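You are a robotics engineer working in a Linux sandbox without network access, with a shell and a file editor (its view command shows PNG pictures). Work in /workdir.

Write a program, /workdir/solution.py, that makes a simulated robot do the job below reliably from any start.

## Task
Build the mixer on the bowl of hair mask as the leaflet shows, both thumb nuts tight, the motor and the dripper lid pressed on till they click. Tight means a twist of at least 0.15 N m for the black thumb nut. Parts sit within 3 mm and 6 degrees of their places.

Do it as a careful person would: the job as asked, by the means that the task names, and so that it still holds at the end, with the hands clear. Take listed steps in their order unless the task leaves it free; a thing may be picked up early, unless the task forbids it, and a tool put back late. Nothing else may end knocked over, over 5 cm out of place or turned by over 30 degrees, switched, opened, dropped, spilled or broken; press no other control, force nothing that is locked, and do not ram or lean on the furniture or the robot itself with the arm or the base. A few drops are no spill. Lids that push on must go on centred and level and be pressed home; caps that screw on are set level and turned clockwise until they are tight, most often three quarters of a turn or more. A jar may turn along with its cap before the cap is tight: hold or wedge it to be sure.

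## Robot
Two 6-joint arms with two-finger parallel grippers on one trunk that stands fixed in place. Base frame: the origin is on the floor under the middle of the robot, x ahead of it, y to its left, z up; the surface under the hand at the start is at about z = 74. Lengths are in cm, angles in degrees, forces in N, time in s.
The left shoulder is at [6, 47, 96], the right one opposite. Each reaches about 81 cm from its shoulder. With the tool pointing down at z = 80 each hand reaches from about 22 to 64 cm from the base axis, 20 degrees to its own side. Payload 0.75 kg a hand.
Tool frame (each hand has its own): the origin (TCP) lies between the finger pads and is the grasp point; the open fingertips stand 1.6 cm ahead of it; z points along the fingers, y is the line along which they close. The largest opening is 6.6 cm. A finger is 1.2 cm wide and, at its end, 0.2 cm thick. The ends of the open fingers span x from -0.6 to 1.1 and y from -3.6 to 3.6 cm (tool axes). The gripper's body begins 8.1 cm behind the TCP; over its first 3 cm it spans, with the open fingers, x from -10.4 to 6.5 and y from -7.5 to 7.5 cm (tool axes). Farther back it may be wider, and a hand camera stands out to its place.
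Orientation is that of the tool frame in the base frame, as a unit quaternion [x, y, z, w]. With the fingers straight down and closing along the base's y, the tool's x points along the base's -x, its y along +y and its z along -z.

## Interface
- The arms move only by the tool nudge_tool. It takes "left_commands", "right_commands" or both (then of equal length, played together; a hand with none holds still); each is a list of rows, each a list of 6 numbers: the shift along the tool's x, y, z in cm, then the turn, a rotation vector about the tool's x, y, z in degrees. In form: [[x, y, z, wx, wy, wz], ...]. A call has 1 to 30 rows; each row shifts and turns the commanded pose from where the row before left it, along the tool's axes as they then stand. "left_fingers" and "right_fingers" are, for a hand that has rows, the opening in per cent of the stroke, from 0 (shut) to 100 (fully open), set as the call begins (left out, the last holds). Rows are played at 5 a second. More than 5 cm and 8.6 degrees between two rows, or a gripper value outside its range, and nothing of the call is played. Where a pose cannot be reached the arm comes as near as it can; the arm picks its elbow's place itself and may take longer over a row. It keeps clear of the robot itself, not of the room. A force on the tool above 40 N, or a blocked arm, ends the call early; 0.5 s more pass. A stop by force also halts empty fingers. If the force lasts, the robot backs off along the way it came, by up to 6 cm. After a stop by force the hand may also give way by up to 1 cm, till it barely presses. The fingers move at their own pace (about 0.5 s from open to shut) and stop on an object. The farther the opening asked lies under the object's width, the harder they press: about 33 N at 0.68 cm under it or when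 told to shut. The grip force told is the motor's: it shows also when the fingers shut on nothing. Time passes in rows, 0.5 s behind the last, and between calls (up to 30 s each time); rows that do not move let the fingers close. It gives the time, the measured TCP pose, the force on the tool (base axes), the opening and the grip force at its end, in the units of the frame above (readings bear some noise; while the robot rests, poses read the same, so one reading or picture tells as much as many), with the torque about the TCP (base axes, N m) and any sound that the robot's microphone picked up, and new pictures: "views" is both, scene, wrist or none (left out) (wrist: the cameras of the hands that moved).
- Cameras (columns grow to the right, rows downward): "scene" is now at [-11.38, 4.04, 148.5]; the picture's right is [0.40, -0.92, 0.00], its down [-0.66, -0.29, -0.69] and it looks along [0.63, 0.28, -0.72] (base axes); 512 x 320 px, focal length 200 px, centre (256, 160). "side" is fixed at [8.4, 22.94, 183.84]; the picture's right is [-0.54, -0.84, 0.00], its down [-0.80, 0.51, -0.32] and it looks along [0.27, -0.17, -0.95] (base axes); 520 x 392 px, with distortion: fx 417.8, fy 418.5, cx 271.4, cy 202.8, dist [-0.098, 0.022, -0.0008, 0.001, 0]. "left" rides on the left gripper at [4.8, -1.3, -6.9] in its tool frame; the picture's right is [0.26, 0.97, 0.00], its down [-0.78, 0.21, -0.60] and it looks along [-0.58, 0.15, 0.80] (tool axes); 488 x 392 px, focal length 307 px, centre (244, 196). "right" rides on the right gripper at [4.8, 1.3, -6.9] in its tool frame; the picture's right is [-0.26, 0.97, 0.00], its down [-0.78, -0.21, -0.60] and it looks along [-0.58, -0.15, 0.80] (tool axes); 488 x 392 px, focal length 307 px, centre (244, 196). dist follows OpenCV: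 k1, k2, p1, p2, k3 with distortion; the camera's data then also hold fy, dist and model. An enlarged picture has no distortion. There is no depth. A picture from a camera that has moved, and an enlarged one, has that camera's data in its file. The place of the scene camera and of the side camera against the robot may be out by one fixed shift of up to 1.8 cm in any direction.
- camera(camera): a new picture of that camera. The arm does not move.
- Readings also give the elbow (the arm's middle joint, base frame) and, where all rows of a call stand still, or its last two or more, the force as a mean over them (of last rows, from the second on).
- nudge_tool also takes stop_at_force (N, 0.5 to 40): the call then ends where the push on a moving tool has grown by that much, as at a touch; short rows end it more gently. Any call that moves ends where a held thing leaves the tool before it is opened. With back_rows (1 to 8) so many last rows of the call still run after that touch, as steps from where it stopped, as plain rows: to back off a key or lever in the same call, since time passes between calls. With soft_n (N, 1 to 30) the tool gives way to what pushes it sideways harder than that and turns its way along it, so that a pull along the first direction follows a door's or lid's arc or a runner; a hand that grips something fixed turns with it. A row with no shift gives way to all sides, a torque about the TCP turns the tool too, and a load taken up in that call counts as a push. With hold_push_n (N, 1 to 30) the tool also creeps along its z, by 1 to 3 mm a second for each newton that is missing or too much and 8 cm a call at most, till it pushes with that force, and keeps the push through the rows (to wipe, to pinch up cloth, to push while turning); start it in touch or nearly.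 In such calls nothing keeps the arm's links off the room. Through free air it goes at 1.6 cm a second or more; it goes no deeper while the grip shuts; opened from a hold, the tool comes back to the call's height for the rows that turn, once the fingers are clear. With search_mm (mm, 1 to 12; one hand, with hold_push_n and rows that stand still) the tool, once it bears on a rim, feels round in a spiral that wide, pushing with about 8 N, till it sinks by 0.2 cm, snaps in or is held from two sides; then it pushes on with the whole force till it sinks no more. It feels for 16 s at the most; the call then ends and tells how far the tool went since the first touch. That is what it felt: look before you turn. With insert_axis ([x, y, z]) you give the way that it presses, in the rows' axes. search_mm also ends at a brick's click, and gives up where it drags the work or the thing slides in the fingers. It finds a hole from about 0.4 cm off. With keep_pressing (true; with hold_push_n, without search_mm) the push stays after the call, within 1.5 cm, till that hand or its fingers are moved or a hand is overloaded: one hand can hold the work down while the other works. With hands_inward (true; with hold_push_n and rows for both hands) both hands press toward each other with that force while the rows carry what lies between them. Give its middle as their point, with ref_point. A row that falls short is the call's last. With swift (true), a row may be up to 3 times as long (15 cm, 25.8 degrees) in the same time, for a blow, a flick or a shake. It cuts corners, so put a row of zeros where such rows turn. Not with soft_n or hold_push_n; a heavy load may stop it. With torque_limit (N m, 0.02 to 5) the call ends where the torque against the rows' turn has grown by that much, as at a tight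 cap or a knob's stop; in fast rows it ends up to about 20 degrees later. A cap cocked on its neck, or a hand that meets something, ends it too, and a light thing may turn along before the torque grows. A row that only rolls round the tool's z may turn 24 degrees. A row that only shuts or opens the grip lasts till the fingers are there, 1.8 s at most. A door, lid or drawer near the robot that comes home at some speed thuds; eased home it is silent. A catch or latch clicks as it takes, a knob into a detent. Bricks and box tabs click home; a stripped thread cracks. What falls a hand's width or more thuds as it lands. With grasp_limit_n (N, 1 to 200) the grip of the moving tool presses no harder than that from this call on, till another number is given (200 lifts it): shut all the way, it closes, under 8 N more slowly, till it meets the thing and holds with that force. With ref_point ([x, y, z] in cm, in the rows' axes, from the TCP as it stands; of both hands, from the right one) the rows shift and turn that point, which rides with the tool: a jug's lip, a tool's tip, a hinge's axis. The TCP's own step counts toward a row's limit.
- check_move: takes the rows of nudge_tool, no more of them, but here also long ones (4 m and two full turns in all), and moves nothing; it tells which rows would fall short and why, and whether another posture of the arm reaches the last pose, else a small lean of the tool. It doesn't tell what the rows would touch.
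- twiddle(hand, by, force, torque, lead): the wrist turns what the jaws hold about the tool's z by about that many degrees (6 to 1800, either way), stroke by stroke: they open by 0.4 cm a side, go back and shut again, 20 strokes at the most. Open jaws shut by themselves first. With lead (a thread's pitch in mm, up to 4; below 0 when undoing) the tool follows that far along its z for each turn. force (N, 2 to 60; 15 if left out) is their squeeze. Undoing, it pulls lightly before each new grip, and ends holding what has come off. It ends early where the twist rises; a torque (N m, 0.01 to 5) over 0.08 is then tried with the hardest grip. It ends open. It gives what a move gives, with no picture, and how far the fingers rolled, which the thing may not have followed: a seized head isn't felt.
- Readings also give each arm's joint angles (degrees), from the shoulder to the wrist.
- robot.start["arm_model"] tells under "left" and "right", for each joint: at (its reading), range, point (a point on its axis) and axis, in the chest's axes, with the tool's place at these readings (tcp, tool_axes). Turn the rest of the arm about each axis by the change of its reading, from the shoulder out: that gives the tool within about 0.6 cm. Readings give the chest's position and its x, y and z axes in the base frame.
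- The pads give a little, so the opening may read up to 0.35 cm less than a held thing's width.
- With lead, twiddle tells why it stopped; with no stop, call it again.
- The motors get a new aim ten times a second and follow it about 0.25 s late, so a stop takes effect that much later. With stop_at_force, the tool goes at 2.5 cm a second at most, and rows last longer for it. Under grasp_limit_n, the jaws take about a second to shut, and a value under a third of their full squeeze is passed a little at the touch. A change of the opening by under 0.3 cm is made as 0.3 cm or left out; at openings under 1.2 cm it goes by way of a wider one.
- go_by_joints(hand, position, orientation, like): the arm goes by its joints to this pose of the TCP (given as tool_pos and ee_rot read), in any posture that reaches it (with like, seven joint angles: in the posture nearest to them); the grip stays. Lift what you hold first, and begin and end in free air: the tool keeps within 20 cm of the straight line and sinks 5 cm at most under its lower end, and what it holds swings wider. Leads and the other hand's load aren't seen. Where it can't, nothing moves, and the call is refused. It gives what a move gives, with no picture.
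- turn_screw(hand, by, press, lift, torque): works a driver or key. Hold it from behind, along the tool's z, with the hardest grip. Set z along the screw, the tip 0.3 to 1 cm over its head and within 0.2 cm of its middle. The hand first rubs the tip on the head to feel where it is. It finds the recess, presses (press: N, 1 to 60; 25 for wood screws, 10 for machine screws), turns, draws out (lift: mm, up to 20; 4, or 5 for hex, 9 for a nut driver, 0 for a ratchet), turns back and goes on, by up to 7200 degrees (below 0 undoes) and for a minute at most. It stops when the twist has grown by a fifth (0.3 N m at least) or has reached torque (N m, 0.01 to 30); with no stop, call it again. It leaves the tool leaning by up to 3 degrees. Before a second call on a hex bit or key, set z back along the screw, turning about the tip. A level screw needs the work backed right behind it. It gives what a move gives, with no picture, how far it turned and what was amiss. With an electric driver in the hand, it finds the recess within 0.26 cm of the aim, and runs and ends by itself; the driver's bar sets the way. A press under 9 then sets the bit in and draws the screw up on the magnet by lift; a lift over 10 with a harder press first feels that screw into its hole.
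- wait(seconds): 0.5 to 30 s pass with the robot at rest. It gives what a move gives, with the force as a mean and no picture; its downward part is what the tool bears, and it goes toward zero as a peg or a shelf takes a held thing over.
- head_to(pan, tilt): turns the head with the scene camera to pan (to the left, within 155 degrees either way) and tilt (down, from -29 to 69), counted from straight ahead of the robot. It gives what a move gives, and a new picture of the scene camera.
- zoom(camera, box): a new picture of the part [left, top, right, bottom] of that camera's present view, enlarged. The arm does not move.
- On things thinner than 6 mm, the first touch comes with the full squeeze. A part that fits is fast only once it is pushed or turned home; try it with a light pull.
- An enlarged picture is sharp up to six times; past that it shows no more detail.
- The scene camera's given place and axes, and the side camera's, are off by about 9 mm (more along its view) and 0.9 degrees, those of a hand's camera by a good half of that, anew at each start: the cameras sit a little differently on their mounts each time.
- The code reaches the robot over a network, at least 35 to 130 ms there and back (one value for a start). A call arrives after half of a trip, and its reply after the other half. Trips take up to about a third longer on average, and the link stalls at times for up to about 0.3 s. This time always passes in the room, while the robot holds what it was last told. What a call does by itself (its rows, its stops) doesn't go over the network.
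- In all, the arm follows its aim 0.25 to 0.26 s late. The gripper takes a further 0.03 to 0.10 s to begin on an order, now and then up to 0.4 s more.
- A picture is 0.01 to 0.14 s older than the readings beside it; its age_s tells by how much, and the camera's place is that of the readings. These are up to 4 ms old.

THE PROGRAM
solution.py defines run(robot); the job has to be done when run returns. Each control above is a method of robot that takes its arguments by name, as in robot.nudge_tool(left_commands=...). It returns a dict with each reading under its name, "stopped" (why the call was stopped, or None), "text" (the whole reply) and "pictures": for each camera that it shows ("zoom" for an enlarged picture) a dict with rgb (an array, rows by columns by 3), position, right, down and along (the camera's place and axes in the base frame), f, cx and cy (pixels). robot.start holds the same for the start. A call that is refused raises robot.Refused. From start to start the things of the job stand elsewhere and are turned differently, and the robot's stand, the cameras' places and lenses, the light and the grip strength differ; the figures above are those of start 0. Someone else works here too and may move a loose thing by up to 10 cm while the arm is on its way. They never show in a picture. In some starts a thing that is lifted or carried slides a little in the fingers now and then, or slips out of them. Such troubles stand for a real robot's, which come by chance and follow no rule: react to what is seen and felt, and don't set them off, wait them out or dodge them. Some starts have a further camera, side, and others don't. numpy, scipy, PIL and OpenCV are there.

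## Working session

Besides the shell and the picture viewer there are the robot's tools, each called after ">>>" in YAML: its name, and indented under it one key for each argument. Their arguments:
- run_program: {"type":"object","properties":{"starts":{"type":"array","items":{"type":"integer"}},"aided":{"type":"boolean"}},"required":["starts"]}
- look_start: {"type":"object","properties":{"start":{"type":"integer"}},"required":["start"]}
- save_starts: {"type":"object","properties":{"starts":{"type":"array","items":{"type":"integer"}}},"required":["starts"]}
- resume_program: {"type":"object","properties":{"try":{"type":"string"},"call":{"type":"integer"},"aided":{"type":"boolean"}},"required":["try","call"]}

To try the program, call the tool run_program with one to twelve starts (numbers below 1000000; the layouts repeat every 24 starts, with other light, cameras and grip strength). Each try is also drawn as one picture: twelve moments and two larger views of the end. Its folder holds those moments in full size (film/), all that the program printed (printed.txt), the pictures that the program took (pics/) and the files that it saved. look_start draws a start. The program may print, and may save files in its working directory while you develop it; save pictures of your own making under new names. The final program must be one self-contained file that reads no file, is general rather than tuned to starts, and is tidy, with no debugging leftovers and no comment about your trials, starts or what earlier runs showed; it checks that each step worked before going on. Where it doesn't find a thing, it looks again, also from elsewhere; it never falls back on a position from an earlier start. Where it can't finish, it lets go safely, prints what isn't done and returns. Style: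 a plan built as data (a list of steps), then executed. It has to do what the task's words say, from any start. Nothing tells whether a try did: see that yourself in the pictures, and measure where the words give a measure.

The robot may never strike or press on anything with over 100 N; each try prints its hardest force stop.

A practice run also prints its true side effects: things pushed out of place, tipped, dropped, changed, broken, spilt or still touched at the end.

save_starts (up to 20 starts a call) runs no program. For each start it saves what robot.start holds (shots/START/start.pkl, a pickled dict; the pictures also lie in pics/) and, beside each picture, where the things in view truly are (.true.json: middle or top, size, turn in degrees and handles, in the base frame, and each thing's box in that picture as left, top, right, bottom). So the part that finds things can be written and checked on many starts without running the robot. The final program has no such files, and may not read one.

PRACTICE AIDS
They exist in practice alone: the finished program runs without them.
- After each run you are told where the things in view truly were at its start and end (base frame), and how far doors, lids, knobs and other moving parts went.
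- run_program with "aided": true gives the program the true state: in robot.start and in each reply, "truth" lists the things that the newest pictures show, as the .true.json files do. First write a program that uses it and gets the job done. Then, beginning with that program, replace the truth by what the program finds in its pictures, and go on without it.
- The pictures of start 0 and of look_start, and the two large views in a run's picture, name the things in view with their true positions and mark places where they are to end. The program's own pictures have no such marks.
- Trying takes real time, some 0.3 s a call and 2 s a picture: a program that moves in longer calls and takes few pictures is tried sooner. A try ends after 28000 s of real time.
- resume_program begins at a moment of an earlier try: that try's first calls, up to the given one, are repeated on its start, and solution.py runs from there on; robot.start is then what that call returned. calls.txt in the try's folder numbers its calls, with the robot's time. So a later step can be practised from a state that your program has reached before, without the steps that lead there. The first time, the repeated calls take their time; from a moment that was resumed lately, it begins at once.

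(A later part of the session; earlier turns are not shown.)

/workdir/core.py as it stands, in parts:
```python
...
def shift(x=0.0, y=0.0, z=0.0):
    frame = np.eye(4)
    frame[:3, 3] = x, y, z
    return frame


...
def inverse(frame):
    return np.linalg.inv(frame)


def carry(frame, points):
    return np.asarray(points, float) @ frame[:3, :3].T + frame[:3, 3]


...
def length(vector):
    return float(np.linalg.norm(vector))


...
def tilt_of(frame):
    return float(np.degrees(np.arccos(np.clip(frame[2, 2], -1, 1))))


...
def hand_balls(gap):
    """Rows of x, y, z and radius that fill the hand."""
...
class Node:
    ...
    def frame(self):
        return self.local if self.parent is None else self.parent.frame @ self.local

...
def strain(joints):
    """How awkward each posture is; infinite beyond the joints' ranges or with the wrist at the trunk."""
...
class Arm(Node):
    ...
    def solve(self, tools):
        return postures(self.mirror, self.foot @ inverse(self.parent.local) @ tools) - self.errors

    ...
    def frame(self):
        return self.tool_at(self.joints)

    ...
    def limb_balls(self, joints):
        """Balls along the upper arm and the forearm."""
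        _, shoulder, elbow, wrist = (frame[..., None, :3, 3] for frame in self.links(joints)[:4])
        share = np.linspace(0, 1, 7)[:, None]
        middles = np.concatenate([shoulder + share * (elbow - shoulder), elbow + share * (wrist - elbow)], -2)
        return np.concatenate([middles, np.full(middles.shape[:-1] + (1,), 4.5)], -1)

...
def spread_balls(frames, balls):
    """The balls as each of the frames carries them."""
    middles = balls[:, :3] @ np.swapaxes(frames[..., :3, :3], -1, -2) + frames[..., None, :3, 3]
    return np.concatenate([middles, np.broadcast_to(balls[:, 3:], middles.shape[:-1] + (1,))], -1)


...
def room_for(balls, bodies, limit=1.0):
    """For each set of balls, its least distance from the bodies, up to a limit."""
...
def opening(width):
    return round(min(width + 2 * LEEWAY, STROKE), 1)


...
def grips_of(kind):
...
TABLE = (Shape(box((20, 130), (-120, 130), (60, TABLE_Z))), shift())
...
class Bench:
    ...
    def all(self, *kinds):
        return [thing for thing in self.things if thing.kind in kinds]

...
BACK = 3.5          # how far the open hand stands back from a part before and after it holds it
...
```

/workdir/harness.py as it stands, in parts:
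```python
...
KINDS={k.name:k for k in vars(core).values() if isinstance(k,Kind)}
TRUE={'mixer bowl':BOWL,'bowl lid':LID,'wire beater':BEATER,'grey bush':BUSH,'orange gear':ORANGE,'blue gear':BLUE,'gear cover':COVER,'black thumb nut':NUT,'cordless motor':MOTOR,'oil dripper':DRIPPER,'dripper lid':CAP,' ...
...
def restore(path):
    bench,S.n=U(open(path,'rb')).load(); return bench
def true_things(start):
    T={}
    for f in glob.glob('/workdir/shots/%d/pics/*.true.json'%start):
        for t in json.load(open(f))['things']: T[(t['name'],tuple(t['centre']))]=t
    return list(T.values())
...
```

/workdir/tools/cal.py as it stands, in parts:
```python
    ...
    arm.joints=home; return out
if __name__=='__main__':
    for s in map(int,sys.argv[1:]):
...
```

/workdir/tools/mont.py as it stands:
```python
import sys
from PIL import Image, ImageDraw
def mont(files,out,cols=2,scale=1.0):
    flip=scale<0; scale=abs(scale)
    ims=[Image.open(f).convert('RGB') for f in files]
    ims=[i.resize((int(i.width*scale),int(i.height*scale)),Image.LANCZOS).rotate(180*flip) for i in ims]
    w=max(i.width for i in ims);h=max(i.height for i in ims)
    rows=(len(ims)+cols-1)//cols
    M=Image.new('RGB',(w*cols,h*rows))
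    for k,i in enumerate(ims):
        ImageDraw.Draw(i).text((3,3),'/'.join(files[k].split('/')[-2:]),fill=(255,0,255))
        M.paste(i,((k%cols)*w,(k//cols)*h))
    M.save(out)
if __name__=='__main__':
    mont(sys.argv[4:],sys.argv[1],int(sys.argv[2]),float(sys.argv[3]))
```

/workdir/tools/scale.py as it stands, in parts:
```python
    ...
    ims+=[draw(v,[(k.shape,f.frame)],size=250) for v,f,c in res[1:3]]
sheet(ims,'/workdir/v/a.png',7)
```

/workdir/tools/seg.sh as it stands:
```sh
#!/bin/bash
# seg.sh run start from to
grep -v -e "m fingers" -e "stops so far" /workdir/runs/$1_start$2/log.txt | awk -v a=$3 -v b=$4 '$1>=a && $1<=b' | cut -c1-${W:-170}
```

```bash
cd /workdir; cat > tools/mis.sh <<'E'
#!/bin/bash
for d in /workdir/runs/$1_start*; do echo "== ${d##*_}: $(grep CHECKPOINT $d/log.txt | tail -1 | cut -c1-90)"; grep -e MISHAP -e Traceback $d/log.txt | sed 's/MISHAP //; s/is not where it was thought to be/LOST/; s/ the / /g' | awk '{n=$1; $1=""; if($0==p){c++} else {if(p)printf "%s%s%s;", pn, p, (c>1?" x"c:""); p=$0; pn=n; c=1}} END{printf "%s%s%s\n", pn, p, (c>1?" x"c:"")}' | cut -c1-${W:-900}; done
E
chmod +x tools/mis.sh; tools/mis.sh 041
```

```text
== start25:  337 CHECKPOINT orange gear 2 call 337 real 1204 cpu 139 robot 609.5
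104 beater 2: beater LOST;347 blue gear: blue gear LOST x2;439 blue gear: blue gear is not to be found;470 blue gear: blue gear LOST;535 blue gear: blue gear is not to be found x4;744 Not done: blue gear, cover, thumb nut 1, thumb nut 1 tight, thumb nut 2, thumb nut 2 tight, thumb nut 1 still tight, lid square on bowl, motor, motor clicked, dripper, dripper lid, dripper lid clicked, drip pin, lid still square
== start27:  660 CHECKPOINT bush 1 call 660 real 4538 cpu 1790 robot 2669.6
126 beater 2: beater LOST;195 beater 2: beater is not to be found;225 beater 2: beater LOST;296 beater 2: beater is not to be found;361 beater 2: beater LOST;439 bowl within reach, with beaters out of its way: no way to get at bowl;598 bush 1: bush does not go on;669 bush 2: bush LOST;801 bush 2: bush does not go on x7;1552 Not done: bush 2, orange gear 1, orange gear 2, blue gear, cover, thumb nut 1, thumb nut 1 tight, thumb nut 2, thumb nut 2 tight, thumb nut 1 still tight, lid square on bowl, motor, motor clicked, dripper, dripper lid, dripper lid clicked, drip pin, lid still square
== start29:  883 CHECKPOINT dripper lid clicked call 883 real 3056 cpu 266 robot 1515.7
99 beater 2: beater LOST;1027 drip pin: drip pin does not go on x2;1154 drip pin: drip pin is not over its place;1181 drip pin: drip pin LOST x4;1351 drip pin: drip pin is not to be found;1365 Not done: drip pin, lid still square
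== start30:  779 CHECKPOINT motor clicked call 779 real 2935 cpu 213 robot 1400.5
202 bush 1: bush LOST;263 bush 2: bush LOST;787 dripper: no way to get at dripper x8;877 Not done: dripper, dripper lid, dripper lid clicked, drip pin, lid still square
== start32:  504 CHECKPOINT cover call 504 real 1557 cpu 159 robot 876.8
118 beater 2: beater LOST;328 orange gear 1: orange gear LOST;533 thumb nut 1: thumb nut LOST;555 thumb nut 1: no way to get at thumb nut x7;701 Not done: thumb nut 1, thumb nut 1 tight, thumb nut 2, thumb nut 2 tight, thumb nut 1 still tight, lid square on bowl, motor, motor clicked, dripper, dripper lid, dripper lid clicked, drip pin, lid still square
== start33:  910 CHECKPOINT dripper lid clicked call 910 real 3304 cpu 219 robot 1614.2
122 beater 2: beater LOST;415 cover: cover LOST;929 drip pin: fingers did not get drip pin;960 drip pin: drip pin can't be made out in hand;964 drip pin: right arm was stopped on its way;973 drip pin: drip pin can't be made out in hand;1006 drip pin: drip pin LOST x3;1124 drip pin: no way to get at drip pin;1125 Not done: drip pin, lid still square
== start34:  886 CHECKPOINT dripper lid clicked call 886 real 3540 cpu 352 robot 1672.6
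118 beater 2: beater LOST;1041 drip pin: drip pin does not go on x3;1297 drip pin: drip pin LOST;1368 drip pin: drip pin is not to be found;1389 drip pin: drip pin LOST;1430 drip pin: no way to get at drip pin;1437 drip pin: drip pin LOST;1451 Not done: drip pin, lid still square
== start35:  888 CHECKPOINT lid still square call 888 real 3430 cpu 371 robot 1666.2
68 beater 1: beater LOST;277 orange gear 1: orange gear LOST;560 thumb nut 2: thumb nut LOST;890 The mixer is built.
== start36: 1100 CHECKPOINT lid still square call 1100 real 3268 cpu 206 robot 1796.5
187 bush 1: bush LOST;266 bush 2: fingers did not get bush x3;422 orange gear 2: orange gear LOST;1102 The mixer is built.
== start37:  582 CHECKPOINT thumb nut 1 tight call 582 real 2161 cpu 230 robot 1091.5
113 beater 2: beater LOST;471 thumb nut 1: no way to get at thumb nut;591 thumb nut 2: no way to get at thumb nut x8;676 Not done: thumb nut 2, thumb nut 2 tight, thumb nut 1 still tight, lid square on bowl, motor, motor clicked, dripper, dripper lid, dripper lid clicked, drip pin, lid still square
== start38: 1341 CHECKPOINT lid still square call 1341 real 5395 cpu 222 robot 2164.6
105 beater 2: beater LOST;247 bush 2: bush LOST;400 orange gear 2: orange gear was stopped on its way down;984 drip pin: fingers did not get drip pin;1129 drip pin: drip pin does not go on x2;1342 The mixer is built.
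== start39: 1167 CHECKPOINT lid still square call 1167 real 4179 cpu 333 robot 2058.2
118 beater 2: beater LOST;579 thumb nut 1 tight: thumb nut does not get tight;810 motor: fingers did not get motor;812 motor: no free way for right arm;1019 drip pin: fingers did not get drip pin;1032 drip pin: drip pin LOST;1057 drip pin: drip pin lies otherwise than it seemed;1082 drip pin: drip pin LOST;1168 The mixer is built.
```

```bash
cd /workdir; tools/seg.sh 041 30 779 790 | tail -12; tools/seg.sh 041 32 504 566 | grep -v "  m l"| grep -v FAIL | tail -50 ; tools/seg.sh 041 37 460 490 | grep -v "  m "; tools/seg.sh 041 37 582 600 | grep -v "  m "; ls runs/041_start37/film
```

```text
 787 IDENT dripper [61.82 -0.93 75.76] tilt 68 true [ 0.02 -0.53  0.06] 68
 787 FETCH NEARER dripper
 787 MISHAP dripper: no way to get at the dripper
 787 STEP dripper
 787  travel right [ -5. -15. 100.   0.  85.  56.] short -0.4
 788  travel left [28. 23. 72.  5. 99. -5.] short -0.5
 790   m l lid score 0.52 seen 147 step [-0.04  0.    0.01 -0.1  -0.17 -0.2 ] chi 1 true [ 0.11 -0.33  0.06] tilt 0.4/0
 790   m l cover score 0.68 seen 194 step [ 0.03 -0.01 -0.05 -0.51 -0.5   0.01] chi 12 true [ 0.11 -0.33  0.01] tilt 0.4/0
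 790   m l motor score 0.74 seen 132 step [0.01 0.02 0.1  0.02 0.11 0.05] chi 3 true [ 0.08 -0.33  0.11] tilt 0.3/0
 790   m l thumb nut score 0.70 seen 164 step [-0.02  0.01  0.05 -0.04 -0.    0.02] chi 0 true [ 0.13 -0.39  0.08] tilt 0.3/0
 790   m l thumb nut score 0.62 seen 155 step [ 0.02  0.01  0.07  0.07 -0.06  0.05] chi 1 true [ 0.07 -0.31  0.07] tilt 0.4/0
 790  travel left [-20. -15. 100.   0.  85.  -5.] short -0.5
 512 IDENT thumb nut [ 37.21 -24.76  74.22] tilt 2 true [-0.89  0.44 -0.78] 180
 512 PICK right thumb nut pitch 0 w 2.18 at [ 37.21 -24.76  74.22]
 512  travel right [ 34.  23. 113.   1.  41.  74.] short -0.4
 514   m r thumb nut score 0.62 seen 52 step [ 0.02 -0.12 -0.24 -0.17 -0.02 -0.08] chi 4 true [-0.9   0.38 -0.78] tilt 2.6/180
 516   settle [ 0.01  0.01  0.06 -0.02  0.08  0.31]
 518   fingers right 0 -> 2.08 28.0
 520   m r thumb nut score 0.35 seen 202 step [ 0.01 -0.03 -0.08 -1.89 -0.69  0.05] chi 1 true [-0.88  0.41 -0.77] tilt 0.7/180
 520   m r thumb nut score 0.35 seen 203 step [ 0.01 -0.03 -0.09 -1.89 -0.68  0.01] chi 0 true [-0.87  0.4  -0.79] tilt 0.7/180
 520   m r thumb nut score 0.35 seen 203 step [ 0.01 -0.03 -0.09 -1.91 -0.68  0.  ] chi 0 true [-0.87  0.39 -0.8 ] tilt 0.6/180
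 520 STAGE right [34.5 -0.5 74.8]
 520  travel right [58. 51. 59. -1. 71. -3.] short -0.1
 522   m r thumb nut score 0.32 seen 202 step [ 0.04  0.04 -0.15 -1.32 -0.22  0.43] chi 4 true [-0.98  0.35 -0.74] tilt 1.5/179
 522   m r thumb nut score 0.34 seen 219 step [ 0.05  0.03 -0.19 -6.58  0.81  0.43] chi 4 true [-0.95  0.37 -0.85] tilt 6.8/179
 522   m r thumb nut score 0.35 seen 221 step [ 0.05  0.03 -0.19 -6.79  0.86  0.3 ] chi 0 true [-0.94  0.38 -0.87] tilt 7.1/179
 522   m r thumb nut score 0.56 seen 235 step [ 1.57  1.52 -2.51  1.01  0.65 -1.13] chi 3 true [ 0.57  1.87 -3.17] tilt 1.0/179
 525   settle [ 0.   -0.18 -0.47 -0.3   0.23  0.2 ]
 527   fingers right 3.2 -> 3.17 0.1
 528  travel right [60. 36. 70. -2. 73. -2.] short -0.4
 530   spot thumb nut MISSING [0.]
 530   spot thumb nut [29.85 -2.32 75.  ] tilt 0 true [-1.15  0.08 -0.1 ] 61 [0.34 0.31 0.3 ]
 531  travel right [ 48.  53.  38.   9.  97. -73.] short -0.1
 533 MISHAP thumb nut 1: the thumb nut is not where it was thought to be
 533  travel right [ -5. -15. 100.   0.  85. -73.] short -0.3
 535    ! camera  ['taken']
 547   spot motor [ 46.48 -10.21  77.01] tilt 90 true [-1.02  0.49  0.01] 90 [0.62 0.61 0.32]
 547   spot dripper [57.07 -6.78 77.9 ] tilt 0 true [-1.13  0.52 -0.  ] 0 [0.65 0.64 0.42]
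 547   spot dripper lid [ 56.76 -17.64  75.57] tilt 0 true [-1.14  0.66  0.07] 0 [0.63 0.62 0.57]
 547   spot thumb nut MISSING [0.]
 547   spot thumb nut MISSING [0.5  0.49 0.42]
 547   spot thumb nut [67.78 -9.67 75.09] tilt 85 true [-1.32  0.63  0.09] 180 [0.5  0.49 0.42]
 547 STEP thumb nut 1
 547  travel left [ 34.  26.  67. -13.  86. -85.] short -0.5
 549  travel left [-20. -15. 100.   0.  85. -85.] short -0.5
 550  travel right [ 37.  47.  53. -23.  56. -77.] short -0.3
 552   spot dripper [57.23 -6.84 77.9 ] tilt 0 true [-0.97  0.46 -0.  ] 0 [0.76 0.76 0.36]
 552   spot thumb nut [ 67.75 -10.14  75.  ] tilt 0 true [-1.35  0.16  0.  ] 180 [0.59 0.56 0.44]
 552   spot thumb nut MISSING [0.21 0.13 0.12]
 553  travel right [  57.   41.   77.  -75.   47. -139.] short -0.1
 555   m r thumb nut score 0.69 seen 312 step [ 0.12  0.11 -0.27  0.04  0.19  0.  ] chi 0 true [-0.99  0.46 -0.08] tilt 179.8/180
 555   m r thumb nut score 0.61 seen 259 step [ 0.19 -0.01 -0.17  0.1   0.09  0.16] chi 4 true [-0.95  0.5  -0.12] tilt 179.7/180
 555   m r thumb nut score 0.53 seen 222 step [ 0.47  0.41 -1.05  0.4  -0.75 -0.29] chi 7 true [-1.21  0.26 -0.33] tilt 0.9/180
 555   m r thumb nut score 0.49 seen 202 step [ 0.41  0.2  -0.7   0.03  0.32 -4.89] chi 11 true [-0.93  0.5  -0.89] tilt 0.7/180
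 555   m r thumb nut score 0.48 seen 215 step [ 0.45 -0.17 -0.49 -3.31 -8.01  0.45] chi 2 true [-0.91  0.5  -0.12] tilt 97.5/180
 555   m r thumb nut score 0.69 seen 312 step [ 0.12  0.11 -0.27  0.04  0.19  0.  ] chi 0 true [-0.99  0.46 -0.08] tilt 179.8/180
 555   m r thumb nut score 0.61 seen 259 step [ 0.19 -0.01 -0.17  0.1   0.09  0.16] chi 4 true [-0.95  0.5  -0.12] tilt 179.7/180
 555 IDENT thumb nut [68.15 -9.8  74.88] tilt 179 true [-0.95  0.5  -0.12] 180
 555 FETCH NEARER thumb nut
 555 MISHAP thumb nut 1: no way to get at the thumb nut
 555  travel right [ -5. -15. 100.   0.  85. -90.] short -0.2
 557    ! camera  ['taken']
 460   fingers left 6.2 -> 6.17 0.0
 463 SEAT cover [0.07 0.09 1.01]
 463 CHECKPOINT cover call 463 real 1600 cpu 222 robot 866.5
 463 STEP thumb nut 1
 463  travel left [ 28.  29.  61.  -4.  91. -94.] short -0.2
 465  travel left [  56.   41.   71.  -53.   51. -130.] short -0.2
 467   spot dripper lid [57.07 -6.26 75.55] tilt 0 true [ 0.47 -0.16  0.05] 0 [0.69 0.69 0.69]
 467   spot thumb nut [58.47  6.13 75.  ] tilt 180 true [ 0.47 -0.17  0.  ] 180 [0.54 0.54 0.53]
 468  travel left [  4.  30.  91.  46.  68. -82.] short -0.4
 471 IDENT thumb nut [58.48  6.13 74.97] tilt 179 true [ 0.48 -0.17 -0.03] 180
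 471 FETCH NEARER thumb nut
 471 MISHAP thumb nut 1: no way to get at the thumb nut
 471 STEP thumb nut 1
 471  travel left [ 32.  23.  72.  -4.  87. -31.] short -0.2
 473  travel left [-20. -15. 100.   0.  85. -30.] short -0.5
 474  travel right [ 44.  15. 107. -15.  71. -40.] short -0.4
 476   spot motor [ 41.3  -17.79  77.02] tilt 89 true [ 0.4  -0.09  0.02] 90 [0.57 0.57 0.17]
 476   spot thumb nut [ 35.25 -25.92  75.07] tilt 6 true [ 0.45 -0.12  0.07] 4 [0.57 0.57 0.34]
 477  travel right [ 21.  33.  78.   6.  99. -70.] short -0.1
 479 IDENT thumb nut [ 35.3  -25.93  75.22] tilt 10 true [ 0.5  -0.13  0.22] 4
 479 PICK right thumb nut pitch -30 w 2.18 at [ 35.3  -25.93  75.22]
 479  travel right [ 22.  31. 105.  22.  64.  21.] short -0.4
 483   settle [-0.04 -0.04 -0.09  0.21  0.14  0.16]
 485   fingers right 0 -> 2.08 29.6
 487 STAGE right [31.5 -0.5 74.8]
 487  travel right [53. 54. 57. 21. 80. 60.] short -0.0
 582 SEAT thumb nut [0.08 0.06 0.4 ]
 582 CHECKPOINT thumb nut 1 tight call 582 real 2161 cpu 230 robot 1091.5
 582 STEP thumb nut 2
 583  travel left [  39.   35.   53.  -19.   92. -144.] short -0.2
 585  travel left [  56.   41.   71.  -52.   51. -130.] short -0.3
 587   spot dripper lid [57.09 -6.22 75.55] tilt 0 true [ 0.49 -0.22  0.05] 0 [0.68 0.68 0.68]
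 587   spot thumb nut [58.45  6.11 75.  ] tilt 180 true [ 0.45 -0.19  0.  ] 180 [0.55 0.55 0.53]
 588  travel left [   0.   38.   79.   44.   73. -111.] short -0.4
 591 IDENT thumb nut [58.46  6.1  74.98] tilt 179 true [ 0.46 -0.2  -0.02] 180
 591 FETCH NEARER thumb nut
 591 MISHAP thumb nut 2: no way to get at the thumb nut
 591 STEP thumb nut 2
 591  travel left [ 30.  25.  68.  -4.  89. -62.] short -0.2
 593  travel left [  56.   41.   71.  -52.   51. -130.] short -0.2
 595   spot dripper lid [57.12 -6.23 75.55] tilt 0 true [ 0.52 -0.23  0.05] 0 [0.71 0.71 0.69]
 595   spot thumb nut [58.47  6.11 75.  ] tilt 180 true [ 0.47 -0.19  0.  ] 180 [0.54 0.54 0.53]
 596  travel left [   0.   38.   79.   44.   73. -111.] short -0.4
 599 IDENT thumb nut [58.39  6.08 75.06] tilt 179 true [ 0.39 -0.22  0.06] 180
 599 FETCH NEARER thumb nut
 599 MISHAP thumb nut 2: no way to get at the thumb nut
 599 STEP thumb nut 2
 599  travel left [ 30.  25.  68.  -4.  89. -62.] short -0.2
00_0s.png
01_62s.png
02_96s.png
03_161s.png
04_253s.png
05_322s.png
06_454s.png
07_562s.png
08_780s.png
09_1073s.png
10_1151s.png
11_1264s.png
```

```bash
cd /workdir; cat > tools/why.py <<'E'
import sys; sys.path.insert(0,'/workdir')
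from harness import *
def why(b,thing,grips):
    for arm in b.arms:
        tools=thing.frame@inverse(grips.holds)
        post=arm.solve(np.array([tools,shift(z=3)@tools,tools@shift(z=-BACK)]))
        ok=np.isfinite(strain(post).max(0))
        print(arm.side,'reachable',ok.sum(),'of',ok.size)
        rows=[]
        for k,s in np.argwhere(ok):
            T=tools[k,s]
            if T[2,2]>-0.5: continue
            hb=spread_balls(T,hand_balls(opening(grips.width[k])))
            rs={(t.kind.name if t else 'table'):min(float(room_for(hb,[t.body if t else TABLE])),float(room_for(arm.limb_balls(post[0,k,s])[7:],[t.body if t else TABLE],1.5))-0.4) for t in [t for t in b.things if t is not thing]+[None]}
            rows.append((min(rs.values()),round(180-tilt_of(T)),grips.width[k],{n:round(v,2) for n,v in rs.items() if v<0.3}))
        rows.sort(key=lambda r:-r[0])
        for r in rows[:6]: print('   ',r)
def plot(b,name,extra=()):
    im=np.full((760,1300,3),255,np.uint8)
    P=lambda p:(int((75-p[1])*10),int((92-p[0])*10))
    for t in b.things:
        h=carry(t.frame,t.kind.shape.hull)[:,:2]; h=h[ConvexHull(h).vertices]
        cv2.polylines(im,[np.array([P(p) for p in h])],True,(0,0,255) if t.missing else (0,0,0),1,cv2.LINE_AA)
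        cv2.putText(im,t.kind.name[:7],P(t.centre),0,0.35,(200,0,0),1,cv2.LINE_AA)
    cv2.imwrite(name,im)
if __name__=='__main__':
    b=restore('/workdir/runs/'+sys.argv[1]+'.pkl'); kind=KINDS[sys.argv[2]]
    for t in b.things: print(t.kind.name,t.centre,round(tilt_of(t.frame)),t.missing,end=' | ')
    print()
    for t in b.all(kind):
        if t.parent is None:
            print(t.centre); why(b,t,grips_of(kind)); 
    plot(b,'/workdir/v/a.png')
E
python3 tools/why.py "041_start37/ck/thumb nut 1 tight" "thumb nut";  python3 tools/why.py "041_start30/ck/motor clicked" "dripper"
```

```text
board with holders [ 44.91 -11.61  77.3 ] 0 False | board with pegs [43.66 47.63 75.38] 0 False | leaflet [78.53 20.44 87.25] 0 False | bowl [49.24 20.72 78.45] 0 False | lid [49.39 20.97 84.76] 0 False | cover [48.69 19.45 85.73] 1 False | motor [ 41.24 -17.79  77.02] 90 False | dripper [ 53.46 -28.04  75.79] 67 False | orange gear [51.4  20.14 85.06] 0 False | orange gear [47.43 21.91 85.08] 0 False | blue gear [46.77 18.08 85.49] 0 False | drip pin [ 55.84 -17.75  78.4 ] 0 False | dripper lid [57.03 -6.28 75.55] 0 False | thumb nut [58.45  6.12 74.97] 180 False | thumb nut [44.25 22.97 87.64] 1 False | bush [51.36 20.09 83.54] 1 False | bush [47.32 21.94 83.54] 2 False | beater [51.15 19.68 80.65] 0 False | beater [47.29 21.73 80.72] 0 False | 
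[58.45  6.12 74.97]
left reachable 100 of 1656
    (-0.08102742801638341, 30, np.float64(2.18), {'bowl': 0.17, 'lid': -0.08, 'cover': 0.22, 'table': 0.25})
    (-0.09730543523693201, 30, np.float64(2.18), {'bowl': 0.27, 'lid': 0.11, 'table': -0.1})
    (-0.15445225262628393, 30, np.float64(2.18), {'bowl': 0.15, 'lid': -0.15})
    (-0.31477703913491295, 30, np.float64(2.18), {'bowl': -0.31, 'cover': -0.19, 'table': -0.1})
    (-0.33373123688828565, 30, np.float64(2.18), {'bowl': -0.33, 'cover': -0.24, 'table': -0.1})
    (-0.38815715835807774, 30, np.float64(2.18), {'bowl': -0.27, 'lid': -0.39, 'table': 0.28})
right reachable 0 of 1656
board with holders [44.48 -6.85 77.25] 0 False | board with pegs [44.87 52.38 75.35] 0 False | leaflet [78.87 26.62 87.25] 0 False | bowl [42.62 24.34 78.42] 0 False | lid [42.64 24.3  84.76] 0 False | cover [44.04 23.4  85.81] 0 False | motor [45.   21.28 91.63] 0 False | dripper [61.78 -1.02 75.84] 66 False | orange gear [43.98 26.09 85.05] 0 False | orange gear [41.4  22.52 85.05] 0 False | blue gear [45.08 21.25 85.62] 0 False | drip pin [ 55.52 -13.03  78.4 ] 0 False | dripper lid [ 38.81 -21.31  75.24] 22 False | thumb nut [46.04 28.64 87.67] 0 False | thumb nut [39.91 19.5  87.63] 0 False | bush [43.82 26.13 83.56] 1 False | bush [41.38 22.45 83.56] 1 False | beater [43.81 26.1  80.54] 1 False | beater [41.4  22.5  80.52] 0 False | 
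[61.78 -1.02 75.84]
left reachable 5 of 2352
    (-0.6447034653013022, 55, np.float64(3.8), {'board with holders': -0.64, 'table': 0.13})
    (-1.2685786229356255, 55, np.float64(3.8), {'board with holders': -1.27, 'table': 0.15})
right reachable 18 of 2352
    (-0.7892522193597411, 48, np.float64(1.386), {'board with holders': -0.79, 'drip pin': 0.17, 'table': -0.65})
    (-0.8685615421164049, 58, np.float64(1.386), {'board with holders': -0.87, 'table': -0.59})
    (-0.935015010127128, 58, np.float64(1.386), {'board with holders': -0.94, 'table': -0.8})
    (-0.9439697057300485, 48, np.float64(1.386), {'board with holders': -0.94, 'drip pin': 0.07, 'table': -0.38})
    (-0.9888182971683332, 58, np.float64(1.386), {'board with holders': -0.99, 'table': -0.55})
    (-1.0162604269108553, 58, np.float64(1.386), {'board with holders': -1.02, 'table': -0.66})
```

View /workdir/v/a.png

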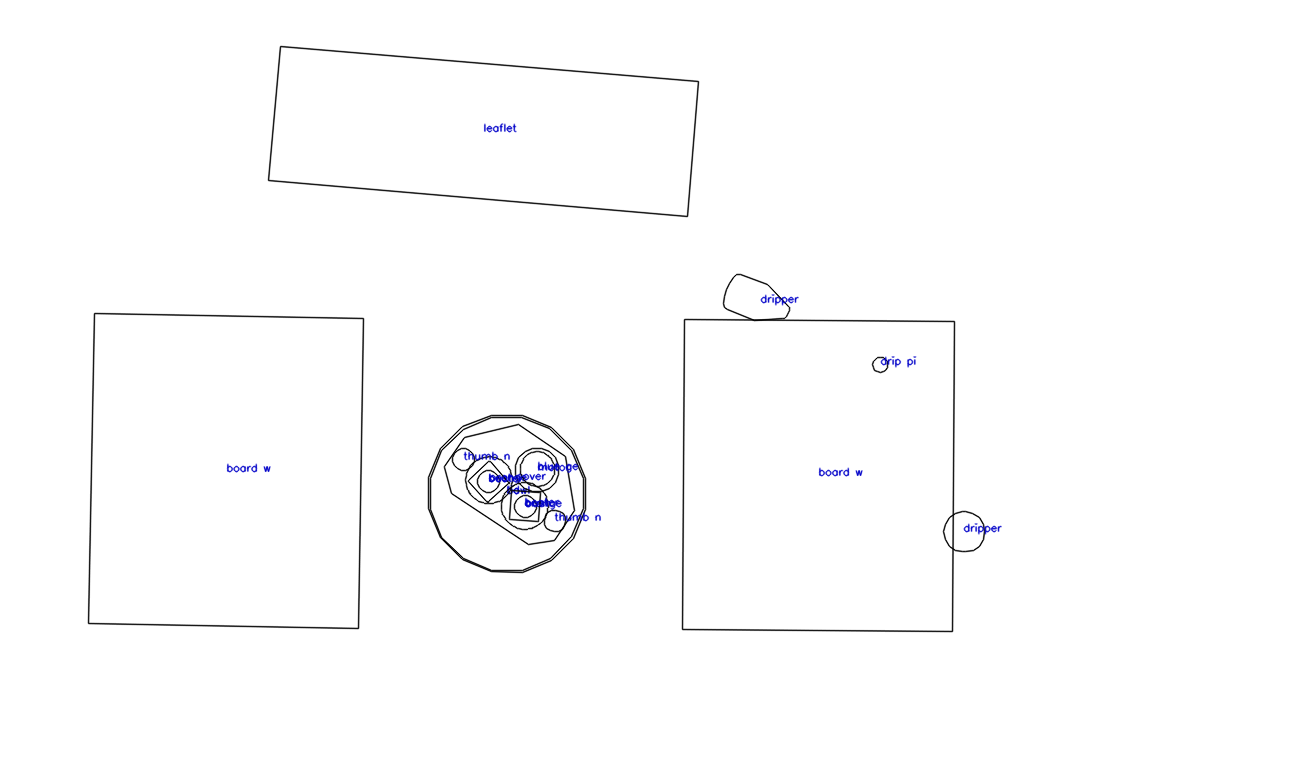

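```bash
cd /workdir; ls shots; python3 - <<'E'
import sys; sys.path.insert(0,'/workdir')
from harness import *
import os
for s in sorted(int(x) for x in os.listdir('shots')):
    T=true_things(s); out=[]
    for t in T:
        if t['name'] in TRUE:
            c=np.array(t['centre']); d=min(length(c[:2]-(6,47)),length(c[:2]-(6,-47)))
            if d>64: out.append('%s %.0f (%.0f,%.0f,%.1f) t%d'%(t['name'].split()[-1],d,*c,t['tilt']))
    print(s,out)
E
```

```text
0
1
10
11
12
13
14
15
16
17
18
19
2
3
4
5
6
7
8
9
0 ['dripper 68 (58,2,77.1) t0', 'lid 65 (61,-12,75.5) t0']
1 ['dripper 66 (56,4,77.9) t0', 'lid 65 (58,-8,75.5) t0']
2 []
3 ['bowl 65 (56,5,78.4) t0', 'dripper 65 (60,-12,78.1) t0']
4 ['lid 66 (61,-12,75.5) t0']
5 ['dripper 68 (57,-1,77.9) t0']
6 ['dripper 73 (62,-0,75.7) t68']
7 ['dripper 65 (53,2,77.9) t0', 'nut 68 (61,-6,75.0) t4']
8 ['dripper 66 (58,-7,77.9) t0', 'pin 65 (60,-12,78.7) t0', 'nut 73 (69,-10,75.0) t180']
9 ['nut 66 (64,-14,75.0) t180']
10 ['dripper 72 (63,-3,77.9) t0', 'nut 64 (66,-24,75.0) t0']
11 ['nut 70 (65,-9,75.0) t180']
12 ['cover 64 (52,-2,77.0) t7', 'dripper 71 (69,-15,75.7) t68', 'nut 69 (63,-8,75.8) t0', 'nut 66 (70,-29,75.0) t180']
13 ['nut 66 (58,6,75.0) t180', 'lid 65 (57,-6,75.5) t0']
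14 ['dripper 65 (57,6,75.8) t67', 'lid 67 (60,-8,75.5) t0']
15 ['dripper 65 (59,-8,77.9) t0']
16 ['dripper 67 (60,8,77.1) t0', 'nut 71 (64,-7,75.0) t180', 'lid 66 (54,-2,75.5) t0']
17 ['gear 66 (60,-8,75.8) t26', 'dripper 68 (57,2,77.9) t0']
18 ['dripper 69 (58,1,77.9) t0', 'nut 64 (59,-10,75.8) t0']
19 ['gear 67 (66,-18,75.3) t15', 'lid 68 (70,-25,74.7) t0']
```

```bash
cd /workdir; grep -n -i "blue" runs/041_start25/log.txt | cut -c1-170 | head -30; ls runs/041_start25/m | grep -i blue | head -30 | tr '\n' ' '; echo; W=175 tools/seg.sh 041 27 60 440 | grep -e beater -e MISHAP -e STEP -e SEAT -e moved | grep -v "MISSING \[0.[01]" | head -90
```

```text
15:  18   spot blue gear [ 33.17 -22.05  75.5 ] tilt 105 true [-0.23 -0.45 -0.4 ] 31 [0.49 0.36 0.26]
602: 118   spot blue gear [ 33.82 -21.91  75.52] tilt 104 true [ 0.42 -0.31 -0.38] 31 [0.49 0.35 0.27]
797: 271   spot blue gear [ 33.83 -21.75  75.38] tilt 111 true [ 0.43 -0.15 -0.52] 31 [0.46 0.29 0.27]
880: 337 STEP blue gear
889: 342   spot blue gear [ 33.64 -21.41  76.08] tilt 37 true [0.24 0.19 0.18] 31 [0.25 0.24 0.2 ]
892: 345   m r blue gear score 0.36 seen 327 step [-0.01  0.02 -0.08  0.01 -0.03 -0.01] chi 0 true [0.18 0.1  0.05] tilt 31.8/31
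893: 345   m FAIL r blue gear score 0.31 seen 328 step [ 0.14 -0.14 -0.37  0.24  0.04  0.18] chi 4 true [0.18 0.1  0.05] tilt 31.8/31
894: 345   m FAIL r blue gear score 0.18 seen 338 step [ 0.08 -0.16  0.63  1.01  2.51  0.35] chi 2 true [ 0.21  0.58 -0.45] tilt 5.2/31
895: 345   m FAIL r blue gear score 0.10 seen 338 step [ -0.1   -0.23   0.12  -0.16 -10.64   6.82] chi 2 true [ 0.21  0.58 -0.45] tilt 5.2/31
896: 345   m FAIL r blue gear score 0.25 seen 65 step [-0.47  0.67  0.32 15.79 21.37 -6.8 ] chi 15 true [ 0.34 -0.14 -0.58] tilt 114.4/31
897: 345   m r blue gear score 0.49 seen 67 step [ 0.05  0.07  0.11 -9.08 -2.06 -6.68] chi 2 true [ 0.37 -0.04 -0.44] tilt 105.2/31
898: 345   m FAIL r blue gear score 0.25 seen 65 step [-0.47  0.67  0.32 15.79 21.37 -6.8 ] chi 15 true [ 0.34 -0.14 -0.58] tilt 114.4/31
899: 345   m r blue gear score 0.49 seen 67 step [ 0.05  0.07  0.11 -9.08 -2.06 -6.68] chi 2 true [ 0.37 -0.04 -0.44] tilt 105.2/31
900: 345 IDENT blue gear [ 33.77 -21.64  75.46] tilt 105 true [ 0.37 -0.04 -0.44] 31
901: 345 PICK right blue gear pitch 60 w 1.6 at [ 33.77 -21.64  75.46]
903: 347   m FAIL r blue gear score 0.06 seen 287 step [-0.04  0.02  0.29 -0.34 -0.47 -0.55] chi 4 true [ 0.37 -0.04 -0.44] tilt 105.2/31
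904: 347   m FAIL r blue gear score 0.08 seen 286 step [ 0.05 -0.27  0.73 -0.67  0.03 -0.42] chi 14 true [ 0.37 -0.04 -0.44] tilt 105.2/31
905: 347   m FAIL r blue gear score 0.06 seen 280 step [-0.04 -0.2   0.42  1.49  0.87 -3.26] chi 8 true [ 0.37 -0.04 -0.44] tilt 105.2/31
906: 347   m FAIL r blue gear score 0.06 seen 245 step [-0.64  1.31 -0.7   3.51  5.98 33.68] chi 26 true [ 0.37 -0.04 -0.44] tilt 105.2/31
907: 347 MISHAP blue gear: the blue gear is not where it was thought to be
916: 361   spot blue gear [ 33.52 -21.6   76.02] tilt 31 true [0.12 0.   0.12] 31 [0.35 0.28 0.26]
917: 361 STEP blue gear
927: 366   spot blue gear [ 33.65 -21.5   75.31] tilt 118 true [ 0.25  0.1  -0.59] 31 [0.44 0.35 0.35]
929: 369   m r blue gear score 0.47 seen 63 step [-0.05  0.    0.3   6.59 -0.73  0.86] chi 1 true [ 0.2   0.14 -0.33] tilt 117.4/31
930: 369   m FAIL r blue gear score 0.13 seen 78 step [ 0.04  0.03 -0.59 -0.51 -0.11 -0.56] chi 8 true [ 0.2   0.14 -0.33] tilt 117.4/31
931: 369   m FAIL r blue gear score 0.30 seen 325 step [ 0.07 -0.07 -0.57 -0.01 -0.04  0.  ] chi 2 true [0.17 0.1  0.11] tilt 32.1/31
932: 369   m r blue gear score 0.34 seen 317 step [-0.11  0.1  -0.35 -0.5  -1.46 -0.13] chi 1 true [ 0.12  0.18 -0.13] tilt 31.7/31
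933: 369   m r blue gear score 0.45 seen 63 step [-0.13  0.07  0.49 -0.82  3.84  6.16] chi 2 true [ 0.19  0.14 -0.21] tilt 120.7/31
934: 369   m FAIL r blue gear score 0.07 seen 77 step [ 0.14 -0.04  0.08 -0.04 -0.12 -0.36] chi 2 true [ 0.19  0.14 -0.21] tilt 120.7/31
935: 369   m FAIL r blue gear score 0.32 seen 65 step [  0.7   -0.12   1.76   1.39 -15.4   20.85] chi 29 true [ 0.04  0.27 -0.55] tilt 113.5/31
0345_bluegear.jpg 0347_bluegear.jpg 0369_bluegear.jpg 0372_bluegear.jpg 0386_miss_bluegear.jpg 0388_miss_bluegear.jpg 0390_miss_bluegear.jpg 0392_miss_bluegear.jpg 0394_miss_bluegear.jpg 0396_miss_bluegear.jpg 0398_miss_bluegear.jpg 0400_miss_bluegear.jpg 0402_miss_bluegear.jpg 0404_miss_bluegear.jpg 0406_miss_bluegear.jpg 0408_miss_bluegear.jpg 0411_miss_bluegear.jpg 0413_miss_bluegear.jpg 0415_miss_bluegear.jpg 0417_miss_bluegear.jpg 0419_miss_bluegear.jpg 0421_miss_bluegear.jpg 0423_miss_bluegear.jpg 0425_miss_bluegear.jpg 0427_miss_bluegear.jpg 0429_miss_bluegear.jpg 0431_miss_bluegear.jpg 0433_miss_bluegear.jpg 0435_miss_bluegear.jpg 0437_miss_bluegear.jpg 
  62 STEP bowl within reach
  72   moved mixer bowl [55.6, 5.3, 78.4] 150.0 -> [50.0, 10.6, 78.6] 153.0
  73   moved mixer bowl [50.0, 10.6, 78.6] 153.0 -> [48.2, 12.2, 78.6] 153.0
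  80 STEP beater 1
  84   spot beater MISSING [0.21 0.15 0.13]
  84   spot beater MISSING [0.21 0.15 0.13]
  87   m FAIL l beater score 0.08 seen 159 step [ 0.01 -0.46 -1.83 -4.44 -0.21  2.04] chi 12 true [-0.42  1.05 -3.3 ] tilt 97.4/0
  87   m FAIL l beater score 0.04 seen 194 step [ 0.07  0.07 -0.16 -4.08  7.23  3.75] chi 3 true [-0.42  1.05 -3.3 ] tilt 97.4/0
  87   m FAIL l beater score 0.08 seen 91 step [ 0.25 -0.42 -2.93  1.4  21.87 -5.96] chi 12 true [ 1.45  0.62 -3.76] tilt 81.5/0
  87   m FAIL l beater score 0.12 seen 167 step [ -0.58  -0.18  -0.84  -4.35   7.07 -10.25] chi 10 true [ 1.45  0.62 -3.76] tilt 81.5/0
  87   m FAIL l beater score 0.06 seen 176 step [ 0.89 -1.79  1.13 13.82 15.01  0.44] chi 12 true [-1.43 -0.33 -1.87] tilt 53.6/0
  87   m FAIL l beater score 0.15 seen 194 step [-0.05  0.63 -0.17 11.16  4.02 -9.26] chi 5 true [-1.43 -0.33 -1.87] tilt 53.6/0
  87   m FAIL l beater score 0.22 seen 101 step [  0.79  -1.48   0.6   -5.94   9.59 -10.98] chi 31 true [-0.57  1.57 -0.77] tilt 8.9/0
  87   m l beater score 0.55 seen 90 step [  0.76  -1.22   0.47  -5.39   7.27 -12.78] chi 22 true [ 0.27  0.36 -0.54] tilt 0.3/0
  87   m FAIL l beater score 0.03 seen 185 step [ -0.11  -0.66  -1.19 -18.4    5.91  -0.72] chi 6 true [ 0.2   0.5  -3.73] tilt 113.1/0
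  87   m FAIL l beater score 0.09 seen 162 step [-0.02 -0.1  -0.54 -8.2   2.39  0.49] chi 1 true [ 0.2   0.5  -3.73] tilt 113.1/0
  87   m FAIL l beater score 0.22 seen 101 step [  0.79  -1.48   0.6   -5.94   9.59 -10.98] chi 31 true [-0.57  1.57 -0.77] tilt 8.9/0
  87   m l beater score 0.55 seen 90 step [  0.76  -1.22   0.47  -5.39   7.27 -12.78] chi 22 true [ 0.27  0.36 -0.54] tilt 0.3/0
  87 IDENT beater [48.37 49.46 79.46] tilt 0 true [ 0.27  0.36 -0.54] 0
  87 PICK left beater pitch 0 w 0.6 at [48.37 49.46 79.46]
  89   m l beater score 0.42 seen 125 step [-0.16 -0.25  0.62  0.47  0.01 -0.82] chi 16 true [ 0.31 -0.03 -0.08] tilt 0.1/0
  89   m l beater score 0.42 seen 125 step [-0.16 -0.25  0.61  0.48  0.05 -0.91] chi 10 true [ 0.12  0.09 -0.07] tilt 0.1/0
  89   m l beater score 0.34 seen 62 step [ 0.1  -0.09 -0.25 -1.85  0.46 -1.29] chi 9 true [ 0.39  0.28 -0.76] tilt 2.1/0
  89   m l beater score 0.42 seen 127 step [-0.18 -0.25  0.68  0.51 -0.06 -0.61] chi 3 true [0.09 0.11 0.09] tilt 0.2/0
  97   m l beater score 0.48 seen 150 step [-0.04  0.02  0.11 -0.2   0.07  0.97] chi 1 true [ 0.31 -0.06  0.03] tilt 0.3/0
  98 FIT left beater 1 pitch 0
 103   m l beater score 0.43 seen 175 step [ 0.02  0.    0.01  0.15 -0.25  0.24] chi 0 true [ 0.25 -0.   -0.  ] tilt 0.2/0
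 119   m l beater score 0.51 seen 149 step [ 0.01  0.05 -0.15 -0.08 -0.13  0.23] chi 1 true [0.23 0.01 0.12] tilt 0.2/0
 119 SEAT beater [ 0.07 -0.11  0.11]
 119 CHECKPOINT beater 1 call 119 real 659 cpu 97 robot 288.7
 119 STEP beater 2
 121   m l beater score 0.53 seen 171 step [ 0.06 -0.1  -0.3   0.04  0.06 -0.49] chi 2 true [0.25 0.01 0.06] tilt 0.2/0
 126   m FAIL l beater score 0.15 seen 107 step [ 0.69 -0.02 -0.57  0.02 -1.08  0.09] chi 5 true [12.96 34.36  3.72] tilt 11.6/89
 126   m FAIL l beater score 0.02 seen 196 step [-0.08 -0.3   0.08  5.04 -0.82 -3.82] chi 0 true [12.96 34.36  3.72] tilt 11.6/89
 126   m FAIL l beater score 0.09 seen 188 step [-0.49 -0.06 -0.9  16.1   6.99 -1.11] chi 5 true [10.73 34.27  0.49] tilt 90.3/89
 126   m FAIL l beater score 0.09 seen 210 step [-0.04  0.48 -1.6  20.56 12.01  5.78] chi 8 true [10.73 34.27  0.49] tilt 90.3/89
 126   m FAIL l beater score 0.03 seen 199 step [ 0.11 -0.18 -0.03  1.77  2.43 -0.99] chi 0 true [12.96 33.37  4.54] tilt 5.5/89
 126   m FAIL l beater score 0.01 seen 200 step [ 0.11  0.02  0.07  1.4  -0.41 -9.86] chi 1 true [12.96 33.37  4.54] tilt 5.5/89
 126   m FAIL l beater score 0.11 seen 177 step [  0.19   0.86  -2.31 -22.87  21.23  -1.83] chi 21 true [12.11 33.11  1.23] tilt 93.9/89
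 126   m FAIL l beater score 0.16 seen 190 step [ 0.79  0.47 -1.55 -2.09 16.65  1.1 ] chi 10 true [12.11 33.11  1.23] tilt 93.9/89
 126   m FAIL l beater score 0.15 seen 107 step [ 0.69 -0.02 -0.57  0.02 -1.08  0.09] chi 5 true [12.96 34.36  3.72] tilt 11.6/89
 126   m FAIL l beater score 0.02 seen 196 step [-0.08 -0.3   0.08  5.04 -0.82 -3.82] chi 0 true [12.96 34.36  3.72] tilt 11.6/89
 126 MISHAP beater 2: the beater is not where it was thought to be
 140   spot beater MISSING [0.32 0.28 0.25]
 140 STEP beater 2
 140 SEARCH beater
 148   spot beater MISSING [0.21 0.15 0.14]
 150   spot beater MISSING [0.21 0.2  0.19]
 152   spot beater MISSING [0.23 0.19 0.17]
 154   spot beater MISSING [0.2  0.19 0.15]
 156   spot beater MISSING [0.3  0.2  0.18]
 158   spot beater MISSING [0.28 0.25 0.22]
 164   spot beater MISSING [0.25 0.23 0.21]
 168   spot beater MISSING [0.25 0.2  0.2 ]
 170   spot beater MISSING [0.35 0.35 0.24]
 174   spot beater MISSING [0.3  0.25 0.23]
 176   spot beater MISSING [0.31 0.28 0.27]
 181   spot beater MISSING [0.22 0.2  0.19]
 183   spot beater MISSING [0.24 0.23 0.22]
 185   spot beater MISSING [0.2  0.18 0.16]
 189   spot beater MISSING [0.22 0.22 0.22]
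 193   spot beater MISSING [0.2  0.16 0.16]
 195   spot beater MISSING [0.21 0.2  0.2 ]
 195 MISHAP beater 2: the beater is not to be found
 209   spot beater MISSING [0.31 0.24 0.24]
 209 STEP beater 2
 209 SEARCH beater
 211   spot beater MISSING [0.28 0.27 0.26]
 219   spot beater MISSING [0.23 0.21 0.2 ]
 221   spot beater [71.21 45.54 79.2 ] tilt 0 true [24.21 35.14 -1.1 ] 0 [0.33 0.3  0.21]
 223   m l beater score 0.53 seen 170 step [ 0.08 -0.12 -0.28  0.03  0.04 -0.12] chi 2 true [0.25 0.01 0.03] tilt 0.1/0
 225 MISHAP beater 2: the beater is not where it was thought to be
 239   spot beater MISSING [0.31 0.25 0.25]
 239 STEP beater 2
 239 SEARCH beater
 241   spot beater MISSING [0.27 0.25 0.23]
 247   spot beater MISSING [0.21 0.17 0.16]
 249   spot beater MISSING [0.23 0.19 0.15]
 251   spot beater MISSING [0.21 0.2  0.2 ]
 253   spot beater MISSING [0.22 0.2  0.19]
 259   spot beater MISSING [0.25 0.2  0.18]
 263   spot beater MISSING [0.2  0.19 0.19]
 265   spot beater MISSING [0.23 0.21 0.2 ]
 269   spot beater MISSING [0.22 0.22 0.19]
 271   spot beater MISSING [0.26 0.24 0.19]
 276   spot beater MISSING [0.21 0.18 0.18]
 279   spot beater MISSING [0.23 0.18 0.18]
 284   spot beater MISSING [0.22 0.17 0.16]
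 286   spot beater MISSING [0.23 0.18 0.15]
 290   spot beater MISSING [0.25 0.23 0.23]
```

```bash
cd /workdir; grep "spot beater" runs/041_start27/log.txt | head -4 | cut -c1-150; W=175 tools/seg.sh 041 27 296 445 | grep -e "spot beater \[" -e MISHAP -e STEP -e SEAT -e moved -e IDENT -e PICK -e FIT -e PASS -e STAGE -e '!'; python3 tools/mont.py v/a.png 3 0.8 runs/041_start25/m/0345_bluegear.jpg runs/041_start25/m/0347_bluegear.jpg runs/041_start25/m/0372_bluegear.jpg runs/041_start27/m/0156_miss_beater.jpg runs/041_start27/m/0170_miss_beater.jpg runs/041_start27/m/0176_miss_beater.jpg; ls runs/041_start27/film
```

```text
  18   spot beater [47.54 48.73 80.01] tilt 0 true [-0.56 -0.37  0.01] 0 [0.51 0.32 0.32]
  18   spot beater [47.54 48.73 80.01] tilt 0 true [-0.56 -0.37  0.01] 0 [0.51 0.32 0.32]
  84   spot beater MISSING [0.21 0.15 0.13]
  84   spot beater MISSING [0.21 0.15 0.13]
 296 MISHAP beater 2: the beater is not to be found
 298    ! camera  ['taken']
 310 STEP beater 2
 353   spot beater [59.14 21.03 75.86] tilt 84 true [12.14 10.63 -4.44] 0 [0.43 0.38 0.24]
 361 MISHAP beater 2: the beater is not where it was thought to be
 363    ! camera  ['taken']
 375 STEP beater 2
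 399   spot beater [36.5  16.18 75.81] tilt 87 true [0.1  0.18 0.31] 89 [0.33 0.24 0.23]
 406 IDENT beater [36.61 15.99 75.53] tilt 90 true [ 0.21 -0.01  0.03] 89
 406 PICK left beater pitch 45 w 0.6 at [36.61 15.99 75.53]
 417 FIT left beater 2 pitch 48
 437 SEAT beater [ 0.06 -0.01  3.99]
 437 STEP bowl within reach, with the beaters out of its way
 439 MISHAP bowl within reach, with the beaters out of its way: no way to get at the bowl
 439 STEP bowl within reach, with the beaters out of its way
 439 STEP lid
00_0s.png
01_114s.png
02_199s.png
03_397s.png
04_687s.png
05_1154s.png
06_1455s.png
07_1957s.png
08_2312s.png
09_3036s.png
10_3544s.png
11_3927s.png
```

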